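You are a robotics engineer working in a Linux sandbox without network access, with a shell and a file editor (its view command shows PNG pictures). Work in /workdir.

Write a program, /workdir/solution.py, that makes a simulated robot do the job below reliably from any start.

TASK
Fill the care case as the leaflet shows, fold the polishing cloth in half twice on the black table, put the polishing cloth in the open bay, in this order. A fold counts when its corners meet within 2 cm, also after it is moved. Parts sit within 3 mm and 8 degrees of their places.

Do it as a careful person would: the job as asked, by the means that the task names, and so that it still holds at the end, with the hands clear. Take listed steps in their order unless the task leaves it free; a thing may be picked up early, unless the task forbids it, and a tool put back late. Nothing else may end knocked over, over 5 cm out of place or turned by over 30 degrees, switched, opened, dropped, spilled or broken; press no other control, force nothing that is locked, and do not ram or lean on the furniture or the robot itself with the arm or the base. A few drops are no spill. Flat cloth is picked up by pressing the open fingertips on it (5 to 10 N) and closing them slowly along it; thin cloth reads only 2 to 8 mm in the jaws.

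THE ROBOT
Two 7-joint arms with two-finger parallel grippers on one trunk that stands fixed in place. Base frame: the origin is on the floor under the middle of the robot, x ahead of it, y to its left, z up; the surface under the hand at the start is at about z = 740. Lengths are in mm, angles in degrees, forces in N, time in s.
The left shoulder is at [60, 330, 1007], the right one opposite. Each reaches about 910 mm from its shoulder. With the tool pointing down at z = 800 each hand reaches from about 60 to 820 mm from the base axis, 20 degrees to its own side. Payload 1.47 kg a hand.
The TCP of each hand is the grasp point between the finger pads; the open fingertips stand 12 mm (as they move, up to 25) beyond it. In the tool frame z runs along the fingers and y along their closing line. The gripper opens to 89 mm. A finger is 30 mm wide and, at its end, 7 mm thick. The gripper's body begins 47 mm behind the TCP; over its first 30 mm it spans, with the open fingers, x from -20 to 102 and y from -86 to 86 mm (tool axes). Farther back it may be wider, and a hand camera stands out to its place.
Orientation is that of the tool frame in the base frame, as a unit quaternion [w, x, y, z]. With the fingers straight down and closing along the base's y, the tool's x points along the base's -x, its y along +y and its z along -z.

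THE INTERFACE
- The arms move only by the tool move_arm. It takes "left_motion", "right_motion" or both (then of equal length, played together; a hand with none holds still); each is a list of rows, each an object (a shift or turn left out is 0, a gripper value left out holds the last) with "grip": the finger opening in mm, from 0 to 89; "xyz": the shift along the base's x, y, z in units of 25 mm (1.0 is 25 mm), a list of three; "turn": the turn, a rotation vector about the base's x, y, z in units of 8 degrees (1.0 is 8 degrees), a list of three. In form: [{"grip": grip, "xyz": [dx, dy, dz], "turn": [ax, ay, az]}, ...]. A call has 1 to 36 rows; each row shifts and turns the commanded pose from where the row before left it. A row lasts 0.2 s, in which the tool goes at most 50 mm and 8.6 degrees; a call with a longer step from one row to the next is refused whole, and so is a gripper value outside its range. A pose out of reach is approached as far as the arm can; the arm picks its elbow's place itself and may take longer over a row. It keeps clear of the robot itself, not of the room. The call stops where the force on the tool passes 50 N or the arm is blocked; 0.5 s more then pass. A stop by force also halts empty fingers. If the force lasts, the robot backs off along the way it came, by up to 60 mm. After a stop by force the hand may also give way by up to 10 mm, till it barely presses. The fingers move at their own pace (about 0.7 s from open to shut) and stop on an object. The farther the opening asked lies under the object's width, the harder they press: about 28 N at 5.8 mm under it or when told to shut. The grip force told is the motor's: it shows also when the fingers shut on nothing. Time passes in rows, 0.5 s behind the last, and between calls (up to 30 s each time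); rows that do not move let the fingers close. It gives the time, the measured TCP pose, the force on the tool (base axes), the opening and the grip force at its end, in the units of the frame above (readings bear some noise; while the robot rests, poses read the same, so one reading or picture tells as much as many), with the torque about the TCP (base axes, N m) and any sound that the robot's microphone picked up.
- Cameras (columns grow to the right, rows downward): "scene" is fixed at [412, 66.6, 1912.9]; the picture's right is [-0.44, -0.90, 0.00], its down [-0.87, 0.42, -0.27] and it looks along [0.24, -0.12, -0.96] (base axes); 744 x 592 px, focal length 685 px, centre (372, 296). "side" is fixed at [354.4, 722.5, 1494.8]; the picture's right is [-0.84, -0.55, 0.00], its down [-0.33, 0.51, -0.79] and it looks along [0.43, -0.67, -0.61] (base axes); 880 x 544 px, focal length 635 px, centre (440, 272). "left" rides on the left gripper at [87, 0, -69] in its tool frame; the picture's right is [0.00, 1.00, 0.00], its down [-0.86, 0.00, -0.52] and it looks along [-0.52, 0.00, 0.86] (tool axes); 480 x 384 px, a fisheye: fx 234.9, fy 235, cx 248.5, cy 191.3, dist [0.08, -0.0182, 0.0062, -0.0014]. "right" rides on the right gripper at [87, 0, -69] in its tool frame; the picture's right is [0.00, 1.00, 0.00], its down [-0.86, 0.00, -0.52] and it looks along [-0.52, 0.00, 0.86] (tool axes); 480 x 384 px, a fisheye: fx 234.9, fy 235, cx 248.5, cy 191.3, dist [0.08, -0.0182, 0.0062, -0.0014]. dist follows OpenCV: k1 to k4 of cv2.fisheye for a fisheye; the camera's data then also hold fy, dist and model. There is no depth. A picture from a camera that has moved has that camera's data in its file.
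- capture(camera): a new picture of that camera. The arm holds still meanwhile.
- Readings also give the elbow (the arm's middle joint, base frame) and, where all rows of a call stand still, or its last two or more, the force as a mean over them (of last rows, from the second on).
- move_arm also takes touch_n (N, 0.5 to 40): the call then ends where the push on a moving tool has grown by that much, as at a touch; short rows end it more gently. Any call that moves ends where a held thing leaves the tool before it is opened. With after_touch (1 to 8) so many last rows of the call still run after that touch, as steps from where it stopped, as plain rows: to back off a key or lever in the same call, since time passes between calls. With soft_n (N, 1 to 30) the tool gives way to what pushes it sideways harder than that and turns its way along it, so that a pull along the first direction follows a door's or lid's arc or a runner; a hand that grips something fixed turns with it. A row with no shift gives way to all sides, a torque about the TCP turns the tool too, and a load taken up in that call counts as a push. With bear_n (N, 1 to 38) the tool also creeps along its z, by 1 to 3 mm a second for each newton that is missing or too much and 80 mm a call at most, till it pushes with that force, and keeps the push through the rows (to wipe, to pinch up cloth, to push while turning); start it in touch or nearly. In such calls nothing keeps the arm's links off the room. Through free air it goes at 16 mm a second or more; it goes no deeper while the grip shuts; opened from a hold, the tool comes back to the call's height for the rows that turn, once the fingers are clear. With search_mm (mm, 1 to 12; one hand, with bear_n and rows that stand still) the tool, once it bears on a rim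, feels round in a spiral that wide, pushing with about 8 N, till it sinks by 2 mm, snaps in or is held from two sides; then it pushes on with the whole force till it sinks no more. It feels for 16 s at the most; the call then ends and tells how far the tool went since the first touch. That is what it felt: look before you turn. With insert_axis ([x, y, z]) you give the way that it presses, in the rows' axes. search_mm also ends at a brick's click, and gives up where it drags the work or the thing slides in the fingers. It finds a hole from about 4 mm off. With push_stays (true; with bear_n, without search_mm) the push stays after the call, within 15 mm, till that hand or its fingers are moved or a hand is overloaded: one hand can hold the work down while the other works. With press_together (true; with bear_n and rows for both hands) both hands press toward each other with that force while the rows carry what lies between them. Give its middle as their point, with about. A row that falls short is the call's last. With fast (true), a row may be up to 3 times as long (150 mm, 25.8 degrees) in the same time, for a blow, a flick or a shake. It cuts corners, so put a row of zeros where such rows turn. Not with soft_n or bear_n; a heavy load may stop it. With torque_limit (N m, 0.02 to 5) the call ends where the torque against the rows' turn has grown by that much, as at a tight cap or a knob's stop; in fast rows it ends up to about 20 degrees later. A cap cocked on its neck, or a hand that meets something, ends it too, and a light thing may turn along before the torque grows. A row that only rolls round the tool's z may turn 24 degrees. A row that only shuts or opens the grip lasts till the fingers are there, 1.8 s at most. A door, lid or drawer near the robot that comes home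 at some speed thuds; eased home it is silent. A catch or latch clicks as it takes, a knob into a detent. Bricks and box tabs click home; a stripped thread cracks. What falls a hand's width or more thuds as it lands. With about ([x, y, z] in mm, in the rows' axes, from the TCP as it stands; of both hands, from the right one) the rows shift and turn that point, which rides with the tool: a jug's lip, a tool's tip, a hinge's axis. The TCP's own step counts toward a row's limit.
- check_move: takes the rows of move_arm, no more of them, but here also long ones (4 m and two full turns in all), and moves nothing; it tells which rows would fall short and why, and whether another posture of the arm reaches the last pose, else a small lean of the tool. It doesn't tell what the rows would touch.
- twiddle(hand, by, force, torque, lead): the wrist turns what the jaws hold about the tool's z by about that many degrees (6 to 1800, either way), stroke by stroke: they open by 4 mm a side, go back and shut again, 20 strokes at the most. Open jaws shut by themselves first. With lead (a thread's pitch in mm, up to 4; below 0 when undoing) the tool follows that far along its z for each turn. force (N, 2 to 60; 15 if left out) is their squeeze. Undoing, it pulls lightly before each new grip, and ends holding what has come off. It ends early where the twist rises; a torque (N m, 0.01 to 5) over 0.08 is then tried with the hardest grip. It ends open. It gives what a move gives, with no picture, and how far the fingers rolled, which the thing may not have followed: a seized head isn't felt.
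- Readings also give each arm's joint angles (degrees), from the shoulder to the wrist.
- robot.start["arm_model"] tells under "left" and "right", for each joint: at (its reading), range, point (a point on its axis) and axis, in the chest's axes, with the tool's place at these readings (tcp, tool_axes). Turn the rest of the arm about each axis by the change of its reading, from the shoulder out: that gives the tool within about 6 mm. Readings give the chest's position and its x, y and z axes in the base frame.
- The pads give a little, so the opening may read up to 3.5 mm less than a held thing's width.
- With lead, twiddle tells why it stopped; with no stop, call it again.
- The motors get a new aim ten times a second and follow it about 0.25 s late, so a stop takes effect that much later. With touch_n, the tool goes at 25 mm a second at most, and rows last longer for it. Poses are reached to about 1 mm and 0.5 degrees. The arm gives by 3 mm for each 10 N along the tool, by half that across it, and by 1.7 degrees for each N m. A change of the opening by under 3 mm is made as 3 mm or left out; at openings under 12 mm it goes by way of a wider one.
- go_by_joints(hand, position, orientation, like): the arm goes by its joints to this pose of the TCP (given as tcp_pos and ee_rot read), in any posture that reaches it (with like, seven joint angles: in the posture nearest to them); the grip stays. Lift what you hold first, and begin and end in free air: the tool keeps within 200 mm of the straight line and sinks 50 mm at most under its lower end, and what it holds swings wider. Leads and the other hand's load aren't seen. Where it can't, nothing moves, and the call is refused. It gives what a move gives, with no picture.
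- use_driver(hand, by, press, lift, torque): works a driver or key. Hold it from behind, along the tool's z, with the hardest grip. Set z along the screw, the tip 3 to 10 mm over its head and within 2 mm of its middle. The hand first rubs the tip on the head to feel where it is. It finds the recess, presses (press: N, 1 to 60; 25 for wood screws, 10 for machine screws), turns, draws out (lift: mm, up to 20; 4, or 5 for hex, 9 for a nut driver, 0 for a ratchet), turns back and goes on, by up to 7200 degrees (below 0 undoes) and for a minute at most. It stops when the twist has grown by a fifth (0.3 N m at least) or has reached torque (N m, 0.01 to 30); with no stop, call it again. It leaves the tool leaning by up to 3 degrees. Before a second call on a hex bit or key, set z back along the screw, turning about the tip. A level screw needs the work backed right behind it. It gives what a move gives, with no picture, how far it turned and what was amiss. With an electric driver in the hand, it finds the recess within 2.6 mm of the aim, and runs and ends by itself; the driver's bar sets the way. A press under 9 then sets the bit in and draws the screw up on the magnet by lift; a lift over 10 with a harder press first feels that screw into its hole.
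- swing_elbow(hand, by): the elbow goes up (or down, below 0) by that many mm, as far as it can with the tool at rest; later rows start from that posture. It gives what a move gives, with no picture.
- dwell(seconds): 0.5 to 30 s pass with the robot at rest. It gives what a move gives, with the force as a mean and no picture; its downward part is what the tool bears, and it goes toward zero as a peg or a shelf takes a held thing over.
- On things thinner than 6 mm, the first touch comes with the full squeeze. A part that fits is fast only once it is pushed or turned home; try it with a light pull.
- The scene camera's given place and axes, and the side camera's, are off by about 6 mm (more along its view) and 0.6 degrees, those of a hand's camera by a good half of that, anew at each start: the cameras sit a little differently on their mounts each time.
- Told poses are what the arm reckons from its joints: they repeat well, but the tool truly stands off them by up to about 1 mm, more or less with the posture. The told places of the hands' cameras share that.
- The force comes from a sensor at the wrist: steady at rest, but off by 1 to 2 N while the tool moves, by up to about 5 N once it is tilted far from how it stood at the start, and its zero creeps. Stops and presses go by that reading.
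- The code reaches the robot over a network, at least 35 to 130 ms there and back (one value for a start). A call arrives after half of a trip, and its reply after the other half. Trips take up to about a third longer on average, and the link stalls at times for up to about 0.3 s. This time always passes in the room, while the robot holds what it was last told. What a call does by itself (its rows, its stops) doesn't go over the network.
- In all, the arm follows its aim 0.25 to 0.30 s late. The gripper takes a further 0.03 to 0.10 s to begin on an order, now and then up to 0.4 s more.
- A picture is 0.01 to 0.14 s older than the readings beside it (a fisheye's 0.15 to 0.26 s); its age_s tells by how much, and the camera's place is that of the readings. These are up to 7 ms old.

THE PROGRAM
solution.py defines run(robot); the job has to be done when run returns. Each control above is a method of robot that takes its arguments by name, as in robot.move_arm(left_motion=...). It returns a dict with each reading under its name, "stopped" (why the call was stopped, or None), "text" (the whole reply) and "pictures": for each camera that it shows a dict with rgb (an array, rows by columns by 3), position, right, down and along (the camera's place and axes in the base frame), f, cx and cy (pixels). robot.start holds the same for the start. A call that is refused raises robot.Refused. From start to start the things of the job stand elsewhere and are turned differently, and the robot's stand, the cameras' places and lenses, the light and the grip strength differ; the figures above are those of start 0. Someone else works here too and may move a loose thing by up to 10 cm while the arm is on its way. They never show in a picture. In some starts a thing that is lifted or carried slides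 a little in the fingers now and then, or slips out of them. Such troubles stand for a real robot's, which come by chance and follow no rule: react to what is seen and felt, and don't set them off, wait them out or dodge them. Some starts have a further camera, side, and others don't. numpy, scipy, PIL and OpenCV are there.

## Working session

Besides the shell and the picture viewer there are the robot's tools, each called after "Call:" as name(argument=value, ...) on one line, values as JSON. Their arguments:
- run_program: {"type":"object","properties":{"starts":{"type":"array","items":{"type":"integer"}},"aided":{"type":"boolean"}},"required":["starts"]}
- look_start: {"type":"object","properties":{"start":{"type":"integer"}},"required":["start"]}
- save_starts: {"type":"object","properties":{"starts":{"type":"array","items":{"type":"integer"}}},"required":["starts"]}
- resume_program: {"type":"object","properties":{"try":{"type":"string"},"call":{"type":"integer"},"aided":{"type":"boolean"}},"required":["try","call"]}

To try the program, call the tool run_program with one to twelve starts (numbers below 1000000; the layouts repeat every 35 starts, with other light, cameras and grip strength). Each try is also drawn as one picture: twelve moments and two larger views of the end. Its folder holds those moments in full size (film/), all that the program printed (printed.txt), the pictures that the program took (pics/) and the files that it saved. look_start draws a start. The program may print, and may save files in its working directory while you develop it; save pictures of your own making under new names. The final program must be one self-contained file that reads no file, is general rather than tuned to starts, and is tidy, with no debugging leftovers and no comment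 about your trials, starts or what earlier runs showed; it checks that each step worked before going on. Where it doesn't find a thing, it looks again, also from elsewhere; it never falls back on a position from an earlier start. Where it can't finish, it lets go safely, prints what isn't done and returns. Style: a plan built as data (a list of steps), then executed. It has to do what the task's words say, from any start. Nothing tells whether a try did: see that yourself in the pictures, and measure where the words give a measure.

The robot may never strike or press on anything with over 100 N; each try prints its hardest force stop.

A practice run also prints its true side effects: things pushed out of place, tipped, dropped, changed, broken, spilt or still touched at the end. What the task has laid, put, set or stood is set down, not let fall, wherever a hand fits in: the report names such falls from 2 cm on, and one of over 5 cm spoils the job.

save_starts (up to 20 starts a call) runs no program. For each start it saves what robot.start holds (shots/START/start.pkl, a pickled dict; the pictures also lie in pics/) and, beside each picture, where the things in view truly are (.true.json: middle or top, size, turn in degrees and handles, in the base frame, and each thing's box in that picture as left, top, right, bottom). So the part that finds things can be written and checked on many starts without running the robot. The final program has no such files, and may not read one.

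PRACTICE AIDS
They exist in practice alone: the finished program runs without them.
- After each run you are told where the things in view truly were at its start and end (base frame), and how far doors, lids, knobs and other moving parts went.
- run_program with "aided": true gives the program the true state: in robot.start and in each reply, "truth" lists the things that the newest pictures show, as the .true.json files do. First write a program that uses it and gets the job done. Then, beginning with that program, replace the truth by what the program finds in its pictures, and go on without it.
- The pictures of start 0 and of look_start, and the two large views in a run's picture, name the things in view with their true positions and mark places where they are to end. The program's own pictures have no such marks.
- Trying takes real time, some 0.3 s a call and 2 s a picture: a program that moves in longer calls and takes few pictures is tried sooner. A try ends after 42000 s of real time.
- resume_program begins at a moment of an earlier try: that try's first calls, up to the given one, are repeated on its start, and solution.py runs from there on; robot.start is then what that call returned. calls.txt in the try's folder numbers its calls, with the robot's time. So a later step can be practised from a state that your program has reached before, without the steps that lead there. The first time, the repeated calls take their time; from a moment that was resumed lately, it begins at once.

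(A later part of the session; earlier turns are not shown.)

```bash
cd /workdir; for s in 3 9 27 17 0 49 1 54; do echo "=== $s"; grep -v '^  ' runs/023_start$s/log.txt | grep -v "^DID seat\|^DID find\|^CASE" | sed -e 's/ true / /; s/open [0-9.]* //' | awk '/^CHOSE/{printf "%s ", $0; next} /^HANG|^SMOOTH/{printf "%s ", $0; next} {print}' | tr -d "',[]" | cut -c1-170; done
```

```text
=== 3
SAYS seat the putty pot: the fingers closed without the putty pot
SEEN 16 265 123 274 0.3 99 160 220 183 251 125 top 792.0 t482 r1328
MIDDLE 471 222 lane 184 bay 519 -245 -3
CHOSE l:c3/41 c0.0- l0 r:c2/43 c0.0- l0 left HANG 273 2.4 2.1 SEEN 273 294 251 288 0.84 294 254 291 275 397 391 top 758.0 t543 r1702
CHOSE l:c0/40 c0.0+ l0 r:c1/42 c0.0+ l0 HANG 262 2.4 2.4 SEEN 275 291 298 293 0.93 293 300 295 276 413 410 top 763.0 t587 r2002
SMOOTH 1 SEEN 303 294 315 293 1.0 295 316 297 304 434 424 top 751.0 t608 r2073
SMOOTH -1 SEEN 311 290 313 293 1.0 293 314 294 314 438 422 top 746.0 t628 r2142
SMOOTH 1 SEEN 314 293 314 288 1.0 296 317 290 316 438 425 top 745.0 t652 r2217
DID fold the cloth t678 r2422
SEEN 156 301 154 300 0.51 297 8 292 12 304 285 top 750.0 t688 r2443
PAIRS top-bottom (77 3 7 3) (374 1 12 2)
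SLID (2)
SEEN 301 153 293 156 0.51 294 9 291 11 302 283 top 747.0 t703 r2531
PAIRS top-bottom (255 -11 0 2) (270 -8 2 3)
SLID (2)
SEEN 299 155 298 156 0.51 293 9 290 11 301 282 top 747.0 t714 r2577
PAIRS top-bottom (262 -11 1 2) (264 -8 3 3)
OVERHANGS -16 82 282 78 280 -79 -17 -78 near 292.1
OVERHANGS -16 82 282 78 280 -79 -17 -78 near 292.1
CLAMP (1 20.0) {right: (201 90 3.6)} -17 77 27 266 80 4 274 77 1 -14 75 14
SAYS fold the cloth again: an arm fell short of its aim
DID fold the cloth again t729 r2690
SEEN 272 154 264 152 0.46 288 9 287 9 296 280 top 747.0 t740 r2724
CHOSE l:c3/48 c0.0+ l9 r:c2/42 c0.0+ l9 right HANG 249 2.1 3.9 SEEN 110 295 66 291 0.43 293 5 176 245 297 177 top 770.0 t795 r3253
CHOSE l:c3/123 c0.0- l0 r:c3/30 c0.5- l0 left HANG 124 2.4 2.4 SEEN 206 192 240 211 0.55 139 164 246 206 229 291 top 779.0 t859 r3882
CHOSE l:c2/42 c0.0+ l0 r:c3/28 c0.0+ l0 left HANG 230 2.7 2.4 SEEN 277 274 284 295 0.86 294 277 261 278 404 380 top 772.0 t917 r4410
SMOOTH 1 SEEN 286 276 292 293 0.91 295 288 263 286 412 388 top 761.0 t938 r4550
SMOOTH -1 SEEN 304 275 299 293 0.94 295 306 261 292 426 390 top 758.0 t958 r4638
SMOOTH 1 SEEN 313 279 296 293 0.95 294 315 267 298 429 400 top 761.0 t977 r4712
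CHOSE l:c1/42 c0.0- l0 r:c0/39 c0.0- l0 HANG 262 2.4 2.4 SEEN 250 291 256 290 0.82 290 252 286 259 399 371 top 761.0 t1018 r5004
CHOSE l:c2/40 c0.0+ l0 r:c3/42 c0.0+ l0 HANG 250 2.4 2.4 SEEN 254 277 281 294 0.83 296 255 277 283 397 389 top 769.0 t1061 r5336
CHOSE l:c1/42 c0.0- l0 r:c0/40 c0.0- l0 HANG 269 2.4 2.7 SEEN 260 287 264 292 0.86 293 260 289 263 406 376 top 767.0 t1105 r5683
SMOOTH -1 SEEN 273 284 285 294 0.9 296 275 286 283 417 389 top 756.0 t1124 r5766
SMOOTH 1 SEEN 297 294 303 293 0.98 292 301 296 307 433 412 top 756.0 t1144 r5840
SMOOTH -1 CHOSE l:c2/42 c0.0+ l0 r:c3/44 c0.0+ l0 HANG 261 2.4 2.4 SEEN 313 289 269 293 0.94 294 316 289 270 426 399 top 766.0 t1188 r6121
TIME
=== 9
SAYS seat the wash bottle: stopped in row 5 (right hand): the held thing left the tool; the commanded pose is now the measured one
SEEN 108 212 97 141 0.19 119 101 174 79 197 80 top 827.0 t489 r1358
MIDDLE 621 177 lane 94 bay 679 -288 2
CHOSE l:c0/33 c0.0+ l0 r:c2/40 c0.0+ l6 HANG 271 6.1 3.4 SEEN 175 290 69 204 0.31 60 233 208 126 291 76 top 788.0 t533 r1745
CHOSE l:c0/37 c0.0- l0 r:c3/40 c0.0- l12 left HANG 181 7.2 2.3 SEEN 34 324 204 222 0.35 108 240 250 161 313 61 top 791.0 t586 r2214
CHOSE l:c2/43 c0.0+ l0 r:c3/41 c0.5+ l0 left HANG 223 2.3 2.3 SEEN 238 280 245 287 0.79 280 236 281 275 377 380 top 769.0 t644 r2616
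CHOSE l:c1/35 c0.0- l0 r:c0/120 c0.0- l0 left HANG 162 2.3 2.3 SEEN 296 269 251 285 0.86 248 295 272 224 322 403 top 771.0 t700 r3124
CHOSE l:c2/43 c0.0+ l0 r:c3/44 c0.0+ l15 HANG 261 2.3 2.3 SEEN 254 288 251 292 0.81 292 254 291 254 389 384 top 759.0 t750 r3507
CHOSE l:c1/36 c0.0- l0 r:c0/43 c0.0- l0 HANG 259 2.3 2.3 SEEN 250 291 270 288 0.83 289 250 293 273 403 378 top 760.0 t794 r3883
CHOSE l:c2/41 c0.0+ l0 r:c3/49 c0.6+ l21 HANG 245 2.3 2.3 SEEN 260 286 255 294 0.83 293 258 290 259 399 379 top 761.0 t833 r4201
CHOSE l:c1/36 c0.0- l0 r:c0/44 c0.0- l0 HANG 261 2.3 2.3 SEEN 244 293 270 294 0.81 279 260 293 274 402 379 top 772.0 t874 r4580
CHOSE l:c2/41 c0.0+ l0 r:c3/47 c0.6+ l21 HANG 237 2.3 2.3 SEEN 269 281 264 292 0.85 293 267 283 267 402 383 top 757.0 t907 r4811
CHOSE l:c1/35 c0.0- l0 r:c0/41 c0.0- l0 HANG 260 2.3 2.3 SEEN 252 290 271 287 0.83 288 255 291 272 402 380 top 764.0 t948 r5131
CHOSE l:c2/41 c0.0+ l0 r:c3/49 c0.6+ l21 HANG 237 2.3 2.3 SEEN 255 289 257 294 0.84 293 254 291 262 394 384 top 757.0 t986 r5422
CHOSE l:c1/37 c0.0- l0 r:c0/44 c0.0- l0 HANG 266 2.3 2.3 SEEN 269 290 277 288 0.88 288 272 291 279 406 394 top 756.0 t1030 r5747
SMOOTH -1 SEEN 299 287 293 292 0.95 294 298 291 296 421 412 top 756.0 t1049 r5821
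SMOOTH 1 SEEN 313 292 313 290 1.0 291 313 295 315 433 425 top 751.0 t1070 r5904
DID fold the cloth t1092 r6068
SEEN 156 294 155 295 0.51 295 4 294 7 298 291 top 749.0 t1102 r6092
PAIRS top-bottom (29 3 4 5) (323 0 3 2)
TIME
=== 27
SEEN 21 264 125 267 0.29 99 160 220 183 251 125 top 792.0 t448 r1212
MIDDLE 569 141 lane 60 bay 659 -334 -9
CHOSE l:c2/42 c0.0+ l0 r:c3/47 c0.6+ l0 right HANG 228 2.7 2.0 SEEN 215 289 282 292 0.8 295 216 291 288 383 386 top 764.0 t505 r1652
CHOSE l:c1/41 c0.0- l0 r:c0/43 c0.0- l0 HANG 265 2.4 2.4 SEEN 276 288 264 294 0.87 294 281 291 268 403 400 top 760.0 t545 r1947
SMOOTH -1 SEEN 299 288 282 295 0.93 297 303 292 285 411 421 top 756.0 t566 r2027
SMOOTH 1 SEEN 313 291 306 290 0.99 293 315 295 308 429 428 top 752.0 t587 r2102
SMOOTH -1 SEEN 314 291 313 295 1.0 297 316 294 316 434 431 top 747.0 t607 r2176
DID fold the cloth t636 r2398
SEEN 155 295 154 296 0.51 297 3 294 6 299 292 top 750.0 t647 r2424
PAIRS top-bottom (-5 3 5 1) (289 1 2 2)
SLID (2)
SEEN 295 153 294 153 0.5 295 3 293 5 297 291 top 749.0 t663 r2499
PAIRS top-bottom (159 -2 1 2) (163 -4 2 2)
SLID (2)
SEEN 290 153 283 162 0.5 294 3 292 6 297 289 top 749.0 t678 r2566
PAIRS top-bottom (140 -3 0 1) (141 -5 3 2)
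CHOSE l:c1/41 c0.0+ l0 r:c0/41 c0.0+ l6 left HANG 270 5.1 2.4 SEEN 110 287 163 240 0.46 197 24 289 198 211 293 top 778.0 t744 r3183
CHOSE l:c1/101 c0.0+ l0 r:c3/44 c0.0+ l3 HANG 170 2.4 2.4 SEEN 227 286 260 291 0.81 295 225 283 262 369 386 top 763.0 t787 r3567
CHOSE l:c1/42 c0.0- l0 r:c0/43 c0.0- l0 HANG 257 2.4 2.4 SEEN 263 291 239 292 0.82 294 268 291 243 385 391 top 759.0 t830 r3942
CHOSE l:c2/42 c0.0+ l0 r:c3/43 c0.0+ l0 HANG 263 2.4 2.4 SEEN 276 285 274 291 0.88 296 278 289 274 405 400 top 764.0 t876 r4312
SMOOTH 1 SEEN 306 291 300 292 0.98 296 310 294 303 427 424 top 752.0 t896 r4410
SMOOTH -1 SMOOTH 1 SEEN 313 292 310 291 1.0 294 316 295 312 432 429 top 746.0 t918 r4541
DID fold the cloth t948 r4787
SEEN 154 296 154 294 0.5 295 2 295 5 297 293 top 747.0 t959 r4813
PAIRS top-bottom (-6 4 2 2) (289 1 2 1)
SLID (2)
SEEN 291 156 292 153 0.5 293 2 292 5 295 290 top 748.0 t975 r4917
PAIRS top-bottom (156 -2 0 1) (166 -3 4 2)
SLID (2)
SEEN 286 154 322 203 0.5 292 2 291 5 294 289 top 748.0 t989 r4983
PAIRS top-bottom (139 -2 -1 1) (142 -3 3 2)
CHOSE l:c0/117 c0.0+ l0 r:c2/124 c0.0+ l0 left HANG 249 6.8 6.5 SEEN 124 296 137 292 0.44 297 6 293 11 298 292 top 763.0 t1059 r5701
CHOSE l:c0/35 c0.0- l0 r:c1/36 c0.0- l0 HANG 267 3.1 5.1 SEEN 134 299 66 288 0.34 289 11 289 24 300 278 top 769.0 t1106 r6104
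TIME
=== 17
SEEN 53 239 115 262 0.28 132 140 179 131 264 55 top 804.0 t483 r1363
MIDDLE 574 175 lane 32 bay 586 -197 -159
CHOSE l:c0/39 c0.0+ l0 r:c2/42 c0.0+ l0 HANG 311 1.6 3.2 SEEN 216 313 220 89 0.44 188 273 240 211 256 52 top 775.0 t529 r1678
CHOSE l:c0/20 c0.0- l0 r:c1/26 c0.0- l3 left SAYS spread the cloth: the fingers closed without the cloth
SAYS spread the cloth: stopped in row 14 (right hand): the held thing left the tool; the commanded pose is now the measured one
SEEN 157 296 43 335 0.4 238 143 237 117 170 340 top 798.0 t576 r2051
CHOSE l:c2/37 c0.0+ l6 r:c3/20 c0.0+ l0 HANG 299 2.8 1.6 SEEN 109 315 171 282 0.46 284 78 288 127 269 334 top 778.0 t622 r2390
CHOSE l:c1/35 c0.0- l0 r:c0/40 c0.0- l0 HANG 245 2.8 2.3 SEEN 286 295 238 281 0.82 282 287 295 239 376 402 top 760.0 t665 r2729
CHOSE l:c2/41 c0.0+ l0 r:c3/43 c0.0+ l0 HANG 259 2.8 2.3 SEEN 248 278 258 294 0.79 294 250 279 260 386 381 top 762.0 t709 r3114
CHOSE l:c1/39 c0.0- l0 r:c0/41 c0.0- l0 HANG 262 2.3 2.3 SEEN 280 293 314 284 0.93 287 281 296 314 424 408 top 761.0 t747 r3389
SMOOTH -1 SMOOTH 1 SEEN 307 293 316 291 0.99 294 307 297 315 434 424 top 751.0 t769 r3494
SMOOTH -1 DID fold the cloth t794 r3718
SEEN 155 297 156 298 0.51 297 6 296 7 299 294 top 750.0 t803 r3742
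PAIRS top-bottom (27 2 3 6) (323 2 2 5)
SLID (2)
SEEN 295 155 295 154 0.5 296 5 294 7 298 292 top 749.0 t831 r3857
PAIRS top-bottom (194 -2 2 4) (195 -4 2 6)
SLID (2)
SEEN 291 154 303 171 0.5 288 12 290 7 294 285 top 750.0 t845 r3934
PAIRS top-bottom (112 -6 4 9) (116 -4 1 6)
CHOSE l:c1/37 c0.0+ l0 r:c3/41 c0.0+ l3 left HANG 261 3.9 5.3 SEEN 73 294 111 295 0.32 276 14 289 22 284 281 top 773.0 t907 r4628
CHOSE l:c1/36 c0.0- l0 r:c0/54 c0.0- l0 HANG 265 3.7 2.3 SEEN 117 290 149 290 0.45 293 50 276 63 296 283 top 778.0 t952 r5035
CHOSE l:c2/47 c0.0+ l0 r:c3/23 c0.0+ l0 HANG 232 2.3 2.3 SEEN 259 278 236 286 0.79 284 257 293 235 380 378 top 764.0 t994 r5368
CHOSE l:c2/41 c0.0- l0 r:c3/43 c0.0- l0 HANG 259 2.3 2.3 SEEN 231 290 302 289 0.88 291 228 293 304 379 407 top 769.0 t1035 r5655
SMOOTH -1 SEEN 260 288 306 290 0.92 290 260 292 311 397 417 top 757.0 t1054 r5743
SMOOTH 1 SEEN 291 295 311 290 0.97 297 293 292 315 416 430 top 754.0 t1075 r5828
SMOOTH -1 SEEN 298 295 312 290 0.98 297 300 294 315 422 431 top 750.0 t1094 r5910
CHOSE l:c1/42 c0.0+ l0 r:c0/43 c0.0+ l18 HANG 264 2.1 2.3 SEEN 263 280 279 293 0.86 281 268 295 282 409 387 top 763.0 t1140 r6187
TIME
=== 0
SEEN 110 253 88 177 0.23 110 154 219 89 249 67 top 797.0 t373 r995
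MIDDLE 622 33 lane 0 bay 782 -340 158
CHOSE l:c0/53 c0.0- l0 r:c1/26 c0.6- l0 right SAYS spread the cloth: the fingers closed without the cloth
SEEN 238 81 221 58 0.23 110 143 205 44 240 92 top 802.0 t416 r1342
CHOSE l:c0/37 c0.0- l0 r:c2/84 c0.5- l9 left HANG 206 3.7 4.1 SEEN 107 207 51 242 0.25 143 179 69 223 254 119 top 784.0 t473 r1894
CHOSE l:c1/42 c0.0+ l0 r:c3/42 c0.0+ l0 left HANG 191 2.4 4.8 SEEN 192 263 148 236 0.48 166 227 168 239 288 285 top 785.0 t531 r2349
CHOSE l:c0/41 c0.0- l0 r:c3/42 c0.0- l0 HANG 278 2.4 2.4 SEEN 207 309 229 310 0.76 209 310 233 313 381 382 top 759.0 t573 r2645
CHOSE l:c1/40 c0.0+ l0 r:c2/42 c0.0+ l0 HANG 277 2.4 2.4 SEEN 241 302 268 311 0.84 244 303 271 315 416 388 top 773.0 t617 r2996
CHOSE l:c0/43 c0.0- l0 r:c3/42 c0.0- l0 HANG 284 2.4 2.4 SEEN 236 313 248 306 0.82 239 315 250 311 392 402 top 763.0 t661 r3295
CHOSE l:c1/40 c0.0+ l0 r:c2/43 c0.0+ l0 HANG 280 3.7 2.4 SEEN 228 310 263 310 0.85 207 309 264 314 408 370 top 763.0 t701 r3589
CHOSE l:c0/43 c0.0- l0 r:c3/43 c0.0- l0 HANG 281 2.4 2.4 SEEN 230 313 252 306 0.83 235 317 255 311 391 405 top 761.0 t744 r3922
CHOSE l:c1/42 c0.0+ l0 r:c2/44 c0.0+ l0 HANG 279 2.7 2.4 SEEN 200 316 217 311 0.72 209 310 221 313 384 373 top 765.0 t786 r4256
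CHOSE l:c0/43 c0.0- l0 r:c3/42 c0.0- l0 HANG 282 2.4 2.4 SEEN 234 312 262 308 0.84 236 316 268 311 398 406 top 762.0 t830 r4623
CHOSE l:c1/41 c0.0+ l0 r:c2/44 c0.0+ l0 HANG 277 2.7 2.4 SEEN 229 302 202 311 0.74 231 306 204 313 378 379 top 767.0 t880 r4979
CHOSE l:c0/43 c0.0- l0 r:c3/43 c0.0- l0 HANG 284 2.4 2.4 SEEN 213 310 244 309 0.78 214 313 247 313 385 392 top 765.0 t927 r5344
CHOSE l:c1/41 c0.0+ l0 r:c2/44 c0.0+ l0 HANG 278 2.7 2.4 SEEN 208 309 253 314 0.79 211 310 259 315 405 375 top 764.0 t974 r5684
CHOSE l:c0/44 c0.0- l0 r:c3/42 c0.0- l0 HANG 283 2.4 2.4 SEEN 233 313 249 308 0.83 236 315 253 312 393 402 top 762.0 t1022 r5998
CHOSE l:c1/40 c0.0+ l0 r:c2/43 c0.0+ l0 HANG 278 9.9 2.4 SEEN 239 296 262 310 0.85 242 298 266 314 410 384 top 772.0 t1063 r6213
TIME
=== 49
SEEN 21 263 126 267 0.29 99 161 220 183 251 124 top 792.0 t353 r938
MIDDLE 527 20 lane 0 bay 504 -385 -73
CHOSE l:c2/43 c0.0+ l21 r:c3/46 c0.6+ l0 left HANG 220 2.9 2.4 SEEN 233 271 287 289 0.81 292 236 274 289 387 383 top 764.0 t412 r1362
CHOSE l:c1/40 c0.0- l0 r:c0/42 c0.0- l0 HANG 263 2.4 2.4 SEEN 283 285 284 295 0.91 298 287 289 285 417 402 top 760.0 t452 r1589
SMOOTH -1 SEEN 304 285 306 295 0.98 298 307 289 308 434 417 top 754.0 t471 r1662
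SMOOTH 1 SEEN 314 292 312 292 1.0 295 317 296 314 437 427 top 746.0 t492 r1740
SMOOTH -1 SEEN 315 291 310 296 1.0 298 318 294 315 438 429 top 746.0 t512 r1821
DID fold the cloth t542 r2032
SEEN 156 298 155 294 0.51 297 5 296 7 302 291 top 748.0 t552 r2053
PAIRS top-bottom (-125 0 6 3) (171 0 5 1)
SLID (2)
SEEN 297 153 294 154 0.5 296 4 294 7 300 290 top 748.0 t569 r2125
PAIRS top-bottom (74 -4 0 1) (83 -6 0 3)
SLID (2)
SEEN 294 152 290 156 0.5 297 4 294 8 301 290 top 749.0 t582 r2173
PAIRS top-bottom (76 -7 -1 3) (78 -4 0 1)
OVERHANGS -19 79 281 79 278 -78 -16 -78 near 340.6
OVERHANGS -19 79 281 79 278 -78 -16 -78 near 340.6
CLAMP (0 32.0) {left: (60 90 2.9) right: (-60 -90 2.9)} 273 78 1 -12 75 23 -15 74 31 266 78 4
FAR 570.0 88.7 595.1 -77.9 588.0 80.0 741.0 441.0 76.0 893.0 441.0 76.0 900.0 582.0 79.0 744.0 442 -60 876
DID fold the cloth again t607 r2356
SEEN 145 152 139 159 0.25 17 9 6 5 9 13 top 763.0 t617 r2379
Q rel 7 -2 -3 -8 2 5 -1 2 -1 3 -3 -1 max 17
SLID (4)
SEEN 141 157 143 158 0.25 23 15 6 6 9 18 top 760.0 t637 r2503
Q rel -8 4 -4 12 -7 4 -2 -2 0 -2 4 0 max 23
SLID (4)
SEEN 140 158 163 205 0.27 24 14 6 9 12 18 top 760.0 t654 r2572
Q rel -6 4 -8 10 -7 6 -2 -2 1 -3 4 0 max 24
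CHOSE l:c3/173 c0.0+ l0 r:c1/96 c0.0+ l0 HANG 120 1.9 7.2 SEEN 133 153 157 122 0.24 77 17 8 70 65 10 top 772.0 t694 r3042
CHOSE l:c1/147 c0.0- l0 r:c0/41 c0.0- l0 left SAYS spread the cloth: the fingers closed without the cloth
SEEN 134 144 159 121 0.24 75 16 12 70 63 6 top 776.0 t748 r3471
CHOSE l:c1/151 c0.0- l0 r:c0/41 c0.0- l0 left SAYS spread the cloth: the fingers closed without the cloth
SEEN 136 145 159 121 0.24 71 18 13 72 62 8 top 776.0 t798 r3996
FETCH
SEEN 208 144 110 148 0.28 113 16 86 27 106 91 top 785.0 t824 r4256
CHOSE l:c3/122 c0.0+ l0 r:c1/36 c0.5+ l0 left HANG 190 1.9 2.9 SEEN 222 272 232 220 0.64 247 234 197 174 291 307 top 783.0 t886 r4840
CHOSE l:c3/32 c0.0- l0 r:c2/42 c0.5- l0 left HANG 132 2.4 2.4 SEEN 285 284 272 221 0.82 285 276 210 265 390 337 top 768.0 t943 r5276
CHOSE l:c0/43 c0.0+ l0 r:c1/42 c0.0+ l0 HANG 254 2.4 2.9 SEEN 283 269 266 275 0.85 271 271 275 283 409 368 top 771.0 t983 r5537
CHOSE l:c3/36 c0.0- l0 r:c2/42 c0.0- l0 HANG 234 2.4 2.4 SEEN 268 294 233 279 0.8 293 233 283 268 382 380 top 770.0 t1021 r5796
CHOSE l:c0/42 c0.0+ l0 r:c1/40 c0.0+ l0 HANG 266 2.4 2.4 SEEN 249 279 254 289 0.78 278 255 291 249 386 375 top 766.0 t1065 r6073
TIME
=== 1
SAYS seat the drops vial: stopped in row 8 (left hand): the held thing left the tool; the commanded pose is now the measured one
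SEEN 17 264 126 268 0.29 99 160 220 183 251 125 top 792.0 t471 r1283
MIDDLE 573 95 lane 0 bay 727 -274 107
CHOSE l:c2/42 c0.0+ l0 r:c3/46 c0.6+ l0 left HANG 224 2.4 2.9 SEEN 296 277 287 291 0.9 294 298 278 288 426 392 top 766.0 t529 r1683
SMOOTH 1 SEEN 312 288 303 291 0.98 293 314 290 307 437 414 top 750.0 t550 r1761
SMOOTH -1 SEEN 313 284 312 294 0.99 297 316 287 314 438 421 top 749.0 t570 r1849
SMOOTH 1 SEEN 312 289 312 292 0.99 295 315 292 315 438 423 top 748.0 t590 r1915
DID fold the cloth t612 r2061
SEEN 156 301 153 298 0.51 297 7 292 11 303 286 top 751.0 t622 r2081
PAIRS top-bottom (-50 1 11 2) (242 3 6 1)
SLID (2)
SEEN 298 153 296 155 0.5 294 7 290 10 300 284 top 749.0 t637 r2149
PAIRS top-bottom (112 -6 3 1) (121 -10 0 2)
SLID (2)
SEEN 289 153 291 171 0.5 291 7 286 11 297 280 top 750.0 t652 r2213
PAIRS top-bottom (78 -6 3 0) (81 -11 0 2)
CHOSE l:c1/39 c0.0+ l0 r:c3/39 c0.0+ l0 left HANG 264 4.8 4.3 SEEN 94 300 100 299 0.33 288 9 290 7 297 281 top 764.0 t712 r2737
CHOSE l:c1/59 c0.0- l0 r:c0/70 c0.0- l0 SAYS spread the cloth: the fingers closed without the cloth
SEEN 88 294 91 297 0.31 288 8 291 5 296 283 top 761.0 t737 r2909
CHOSE l:c2/55 c0.0- l0 r:c3/131 c0.0- l0 SAYS spread the cloth: the fingers closed without the cloth
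SEEN 87 297 88 287 0.3 290 8 281 16 296 275 top 757.0 t768 r3165
FETCH
SEEN 48 197 139 164 0.22 52 129 37 109 139 98 top 792.0 t793 r3371
CHOSE l:c3/74 c0.0- l0 r:c1/29 c0.0- l0 left HANG 121 3.6 2.4 SEEN 156 141 203 171 0.29 233 150 79 138 194 114 top 780.0 t855 r4015
CHOSE l:c1/67 c0.5+ l0 r:c3/38 c0.0+ l0 left HANG 149 6.8 2.4 SEEN 101 181 125 274 0.27 121 154 37 239 273 119 top 797.0 t910 r4653
CHOSE l:c0/42 c0.0- l0 r:c3/17 c0.0- l12 HANG 311 2.9 7.6 SEEN 168 311 237 308 0.73 165 266 239 309 401 281 top 773.0 t950 r4934
CHOSE l:c1/54 c0.0+ l0 r:c2/42 c0.0+ l0 HANG 196 2.9 1.9 SEEN 226 262 215 275 0.67 222 248 225 275 368 318 top 772.0 t990 r5222
CHOSE l:c0/97 c0.0- l0 r:c3/42 c0.0- l0 HANG 173 1.9 2.4 SEEN 262 290 254 248 0.78 259 280 256 250 383 354 top 768.0 t1032 r5543
CHOSE l:c1/69 c0.0+ l0 r:c2/42 c0.0+ l0 HANG 196 2.9 2.4 SEEN 271 287 240 290 0.83 266 276 242 293 399 362 top 769.0 t1075 r5893
CHOSE l:c0/95 c0.0- l0 r:c3/42 c0.0- l0 HANG 192 1.9 2.4 SEEN 230 306 242 288 0.81 210 292 244 254 341 367 top 771.0 t1118 r6160
TIME
=== 54
SAYS seat the groove brush: the hand met something on its way down to the groove brush
SAYS seat the groove brush: stopped in row 6 (right hand): the held thing left the tool; the commanded pose is now the measured one
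SEEN 10 221 118 232 0.21 119 93 151 109 198 62 top 805.0 t621 r1669
MIDDLE 583 20 lane 0 bay 634 -515 -1
CHOSE l:c0/35 c0.0+ l0 r:c2/42 c0.0+ l0 HANG 253 5.1 2.3 SEEN 181 285 223 113 0.42 119 198 230 276 259 158 top 781.0 t669 r2056
CHOSE l:c3/43 c0.0- l0 r:c2/10 c0.0- l6 left HANG 251 2.7 2.3 SEEN 261 282 234 279 0.78 283 202 287 264 369 365 top 770.0 t735 r2533
CHOSE l:c0/41 c0.0+ l0 r:c1/56 c0.0+ l0 HANG 216 2.3 2.3 SEEN 285 278 256 285 0.85 281 244 289 288 406 372 top 765.0 t778 r2871
CHOSE l:c3/43 c0.0- l0 r:c2/44 c0.0- l0 HANG 256 2.3 2.3 SEEN 264 284 259 286 0.83 286 250 289 268 397 376 top 757.0 t820 r3191
CHOSE l:c0/41 c0.0+ l0 r:c1/33 c0.0+ l0 HANG 248 2.3 2.3 SEEN 272 289 268 292 0.85 267 274 295 281 399 390 top 772.0 t865 r3528
CHOSE l:c3/42 c0.0- l0 r:c2/43 c0.0- l0 HANG 257 2.3 2.7 SEEN 283 283 270 290 0.89 284 262 295 286 405 391 top 758.0 t908 r3866
SMOOTH -1 SEEN 282 283 281 293 0.91 284 274 294 287 412 393 top 757.0 t929 r3974
SMOOTH 1 SEEN 311 284 305 290 0.98 288 297 292 314 427 414 top 752.0 t948 r4058
SMOOTH -1 DID fold the cloth t975 r4278
SEEN 154 298 144 302 0.51 287 17 296 5 300 283 top 756.0 t984 r4304
PAIRS top-bottom (-122 -3 13 11) (165 1 4 2)
SLID (2)
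SEEN 294 133 294 153 0.48 284 16 292 4 296 280 top 757.0 t999 r4397
PAIRS top-bottom (58 -12 2 10) (82 -4 0 2)
CHOSE l:c2/99 c0.0+ l12 r:c3/116 c0.0+ l0 right HANG 268 5.1 5.1 SEEN 89 292 96 301 0.33 287 19 297 6 303 281 top 768.0 t1054 r4948
CHOSE l:c1/54 c0.0- l0 r:c3/39 c0.0- l0 HANG 218 7.0 2.0 SEEN 95 272 115 278 0.4 278 41 227 191 291 242 top 770.0 t1096 r5378
CHOSE l:c3/42 c0.0+ l0 r:c0/17 c0.5+ l0 left HANG 207 2.3 3.1 SEEN 246 298 272 304 0.84 276 292 248 299 403 386 top 766.0 t1149 r5798
CHOSE l:c2/38 c0.0- l0 r:c1/38 c0.0- l0 HANG 260 2.7 2.3 SEEN 217 312 225 308 0.76 229 301 220 315 382 379 top 761.0 t1189 r6052
TIME
```

```bash
cd /workdir; diff <(sed -n '/def lay/,/def smooth/p' exp/old_cloth3.py) <(sed -n '/def lay/,/def smooth/p' src/f_cloth.py); diff <(sed -n '/def open_out/,/def fetch/p' exp/old_cloth3.py) <(sed -n '/def open_out/,/def fetch/p' src/f_cloth.py); cat tools/v6.py tools/lays.py
```

```text
2c2
<         """Lay the hanging cloth by drawing it along the table, its face still up."""
---
>         """Lay the hanging cloth by drawing it along the table; a last step back lays the held hem outward."""
5,8c5,11
<         start, end = (x - 225.0, x + 85.0) if way > 0 else (x + 185.0, self.bench.room.near + 90.0)
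<         slope = [(x - 90.0 * way, HANG_Z + 10.0), (start, HANG_Z), (start + way * 25.0, 995.0), (end - way * 75.0, 805.0),
<                  (end, TABLE_Z + 26.0), (end - way * 28.0, TABLE_Z + 9.0)]
<         self.carry_both([(s, z, spacing) for s, z in slope], y, {h: holds[h].yaw for h in HANDS}, 200.0)
---
>         yaws = {h: holds[h].yaw for h in HANDS}
>         begin, end = x - 90.0 * way, x + 85.0 if way > 0 else self.bench.room.near + 90.0
>         start = next((s for s in begin - way * np.arange(135.0 if way > 0 else 95.0, 0.0, -5.0) if all(self.body.spans(
>             h, self.body.reaching(h, [s, y + SIDE[h] * spacing / 2, HANG_Z], yaws[h])) for h in HANDS)), begin)
>         slope = [(begin, HANG_Z + 10.0), (start, HANG_Z), (start + way * 25.0, 995.0), (end - way * 70.0, 822.0), (end, TABLE_Z + 44.0)]
>         self.carry_both([(s, z, spacing) for s, z in slope], y, yaws, 200.0)
>         self.carry_both([(end - way * 38.0, TABLE_Z + 9.0, spacing)], y, yaws, 80.0)
15c18
<         self.doubtful = [body.aim[h].tip()[:2] + 30.0 * way for h in hands]
---
>         self.doubtful = [(body.aim[h].tip()[:2] + 50.0 * way, 0.6 if body.gap(h) < ONE_LAYER else 0.2) for h in hands]
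19c22
<         drawn = {h: p.shifted(at(28.0 * way + [0.0, SIDE[h] * 5.0], 0.0)) for h, p in spread.items()}
---
>         drawn = {h: p.shifted(at(34.0 * way + [0.0, SIDE[h] * 5.0], 0.0)) for h, p in spread.items()}
23c26
<         self.expected = self.middle
---
>         self.expect(self.middle)
3c3,4
<         if self.smoothings and self.sheet.cover > 0.86:
---
>         cover = self.sheet.cover
>         if self.smoothings and cover > 0.86:
7c8,10
<         grasp = None if self.bench.room.case.outside(self.sheet.centre, CASE_HALF) < 0.0 else self.choose_grasp()
---
>         self.best_cover, self.idle_rounds = (cover, 0) if cover > self.best_cover + 0.02 else (self.best_cover, self.idle_rounds + 1)
>         stuck = self.idle_rounds >= 3 and cover < 0.7
>         grasp = None if stuck or self.bench.room.case.outside(self.sheet.centre, CASE_HALF) < 0.0 else self.choose_grasp()
8a12
>             self.best_cover = 0.0
12c16
<         self.doubtful += [pose.tip()[:2] for pose in poses.values()]
---
>         self.doubtful += [(pose.tip()[:2], 0.5) for pose in poses.values()]
from common import *
import sys
S=src()
n=int(sys.argv[1]); ims=[]
for s in sys.argv[2:]:
    s,*k=s.split(':')
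    O=[o for o in obs(f'{n:03d}_start{s}') if o['tag'] in('survey','take_second') and o['cam']=='right']
    a,b=(map(int,k[0].split('-')) if k else (0,12))
    ims+=[top(S,o,235,1.5,743) for o in O[a:b]]
save('a.png',tile(ims,6))
import re,sys,glob,json,numpy as np
for d in sorted(glob.glob(f'/workdir/runs/{int(sys.argv[1]):03d}_*')):
    L=open(d+'/log.txt').read().split('\n'); ch=None
    for i,l in enumerate(L):
        if l.startswith('CHOSE'): ch=l; seq=[]
        m=re.match(r'  \[[\d.]+ r\d+\] (\w+) ',l)
        if m and ch and m[1] in('hang','lay','set_down'):
            P=re.findall(r'([lr]) (\[[^\]]*\]) y(-?\d+) l(\d+)',l); c=re.search(r'(\[\[.*\]\])',l)
            if len(P)==2 and c: seq.append((m[1],P,np.array(json.loads(c[1]))))
        if l.startswith('SEEN') and ch and seq:
            hs=re.findall(r'c(\d)/(\d+) c([\d.]+)([+-])',ch)
            if all(36<int(h[1])<47 for h in hs):
                w=1 if hs[0][3]=='+' else -1; out=[]
                for k,h in enumerate(hs):
                    last={}
                    for n,P,c in seq: last[n]=(np.array(json.loads(P[k][1])),c[int(h[0])],P[k][2],P[k][3])
                    f=lambda n:np.round((last[n][1]-last[n][0]+[0,0,24.6])*[w,1-2*k,1]).astype(int).tolist()
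                    out.append(f"c{h[2]} y{last['lay'][2]} l{last['lay'][3]} hang{f('hang')} lay{f('lay')} set{f('set_down')}")
                print(d.split('start')[1],hs[0][3],' | '.join(out),l[5:32])
            ch=None
```

```bash
cd /workdir/tools; python3 v6.py 23 13:1-7 0:4-10 57:1-7 9:5-11; python3 lays.py 23 | head -24 | cut -c1-260
```

```text
0 + c0.0 y90 l0 hang[10, -3, -55] lay[10, -3, -10] set[13, -4, -1] | c0.0 y-90 l0 hang[-10, 52, -147] lay[-106, 59, -7] set[-130, 58, -1] [192, 263, 148, 236] 0.48 t
0 - c0.0 y90 l0 hang[5, 16, -26] lay[29, 18, -6] set[42, 15, 1] | c0.0 y-90 l0 hang[-2, 13, -31] lay[30, 18, -5] set[44, 15, 1] [207, 309, 229, 310] 0.76 t
0 + c0.0 y90 l0 hang[8, 13, -32] lay[29, 6, 9] set[43, 8, 1] | c0.0 y-90 l0 hang[13, 15, -23] lay[27, 16, -6] set[49, 14, 0] [241, 302, 268, 311] 0.84 t
0 - c0.0 y90 l0 hang[1, 10, -29] lay[28, 13, -6] set[10, 6, -1] | c0.0 y-90 l0 hang[-3, 13, -33] lay[31, 18, -6] set[51, 15, 0] [236, 313, 248, 306] 0.82 t
0 + c0.0 y90 l0 hang[7, 15, -11] lay[12, 15, -8] set[6, 4, 1] | c0.0 y-90 l0 hang[15, 16, -21] lay[26, 17, -8] set[47, 17, 0] [228, 310, 263, 310] 0.85 t
0 - c0.0 y90 l0 hang[5, 13, -27] lay[28, 15, -6] set[10, 10, 0] | c0.0 y-90 l0 hang[-3, 14, -32] lay[30, 19, -5] set[50, 14, 0] [230, 313, 252, 306] 0.83 t
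0 + c0.0 y90 l0 hang[0, 20, -15] lay[13, 19, -8] set[0, 10, 7] | c0.0 y-90 l0 hang[14, 15, -25] lay[26, 16, -8] set[40, 12, 0] [200, 316, 217, 311] 0.72 t
0 - c0.0 y90 l0 hang[6, 13, -28] lay[28, 15, -5] set[10, 14, -1] | c0.0 y-90 l0 hang[-2, 14, -32] lay[31, 19, -5] set[49, 10, 0] [234, 312, 262, 308] 0.84 t
0 + c0.0 y90 l0 hang[-1, 18, -15] lay[14, 17, -5] set[-1, 11, 0] | c0.0 y-90 l0 hang[15, 16, -23] lay[27, 17, -7] set[42, 15, 4] [229, 302, 202, 311] 0.74 t
0 - c0.0 y90 l0 hang[6, 12, -27] lay[29, 14, -4] set[47, 14, 0] | c0.0 y-90 l0 hang[-3, 12, -33] lay[31, 18, -6] set[47, 14, 0] [213, 310, 244, 309] 0.78 t
0 + c0.0 y90 l1 hang[3, 17, -14] lay[14, 17, -4] set[16, 11, 3] | c0.0 y-90 l0 hang[9, 16, -25] lay[25, 17, -8] set[47, 14, 0] [208, 309, 253, 314] 0.79 t
0 - c0.0 y90 l0 hang[8, 12, -26] lay[28, 15, -5] set[8, 10, 0] | c0.0 y-90 l1 hang[-3, 14, -32] lay[30, 18, -5] set[50, 13, 0] [233, 313, 249, 308] 0.83 t
0 + c0.0 y90 l0 hang[8, 10, -19] lay[18, 11, -7] set[29, -4, -1] | c0.0 y-90 l0 hang[18, 16, -20] lay[26, 18, -8] set[48, 16, 0] [239, 296, 262, 310] 0.85 t
1 + c0.0 y90 l0 hang[10, 19, -13] lay[16, 19, -3] set[35, 16, 1] | c0.6 y45 l0 hang[18, 11, -21] lay[23, 16, -6] set[34, 33, 0] [296, 277, 287, 291] 0.9 tr
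1 + c0.0 y-90 l1 hang[3, 9, -22] lay[19, 8, -10] set[21, 3, 9] | c0.0 y-90 l0 hang[8, 8, -15] lay[16, 9, -6] set[9, 6, 8] [94, 300, 100, 299] 0.33 tr
13 - c0.0 y90 l0 hang[6, 22, -31] lay[30, 22, -6] set[49, 21, 0] | c0.0 y-90 l0 hang[5, 14, -31] lay[31, 15, -7] set[50, 11, 3] [266, 293, 232, 291] 0.8 tr
13 + c0.0 y90 l0 hang[8, 16, -15] lay[16, 15, -5] set[36, 14, 0] | c0.0 y-90 l0 hang[-1, 13, -31] lay[30, 15, -8] set[27, 9, 0] [269, 287, 266, 293] 0.85 t
13 - c0.0 y90 l0 hang[5, 14, -15] lay[14, 16, -8] set[-1, 6, -1] | c0.0 y-90 l0 hang[8, 17, -13] lay[14, 16, -6] set[11, 14, 0] [268, 289, 273, 284] 0.85 t
13 + c0.0 y90 l0 hang[4, 16, -17] lay[16, 15, -4] set[36, 16, 0] | c0.0 y-90 l0 hang[4, 14, -31] lay[31, 16, -3] set[39, 15, 1] [264, 294, 253, 294] 0.84 t
13 - c0.0 y90 l0 hang[7, 13, -15] lay[15, 14, -7] set[14, 9, -1] | c0.0 y-90 l0 hang[9, 16, -13] lay[13, 16, -7] set[14, 11, 0] [269, 292, 272, 288] 0.86 t
13 + c0.0 y90 l0 hang[10, 18, -13] lay[16, 17, -4] set[33, 13, 0] | c0.0 y-90 l0 hang[2, 14, -30] lay[31, 15, -3] set[48, 15, 0] [275, 292, 237, 293] 0.83 t
13 - c0.0 y90 l0 hang[6, 15, -15] lay[15, 16, -7] set[15, 10, -1] | c0.0 y-90 l1 hang[4, 18, -18] lay[16, 18, -6] set[11, 13, -1] [268, 292, 268, 289] 0.86 t
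13 + c0.0 y90 l0 hang[5, 19, -14] lay[15, 19, -5] set[32, 18, 0] | c0.0 y-90 l1 hang[3, 12, -30] lay[30, 15, -5] set[46, 12, 1] [240, 289, 275, 293] 0.83 t
13 - c0.0 y90 l0 hang[6, 14, -16] lay[15, 15, -6] set[16, 9, -1] | c0.0 y-90 l1 hang[8, 17, -13] lay[13, 16, -6] set[13, 11, 0] [270, 290, 273, 289] 0.87 tException ignored on flushing sys.stdout:
BrokenPipeError: [Errno 32] Broken pipe
```

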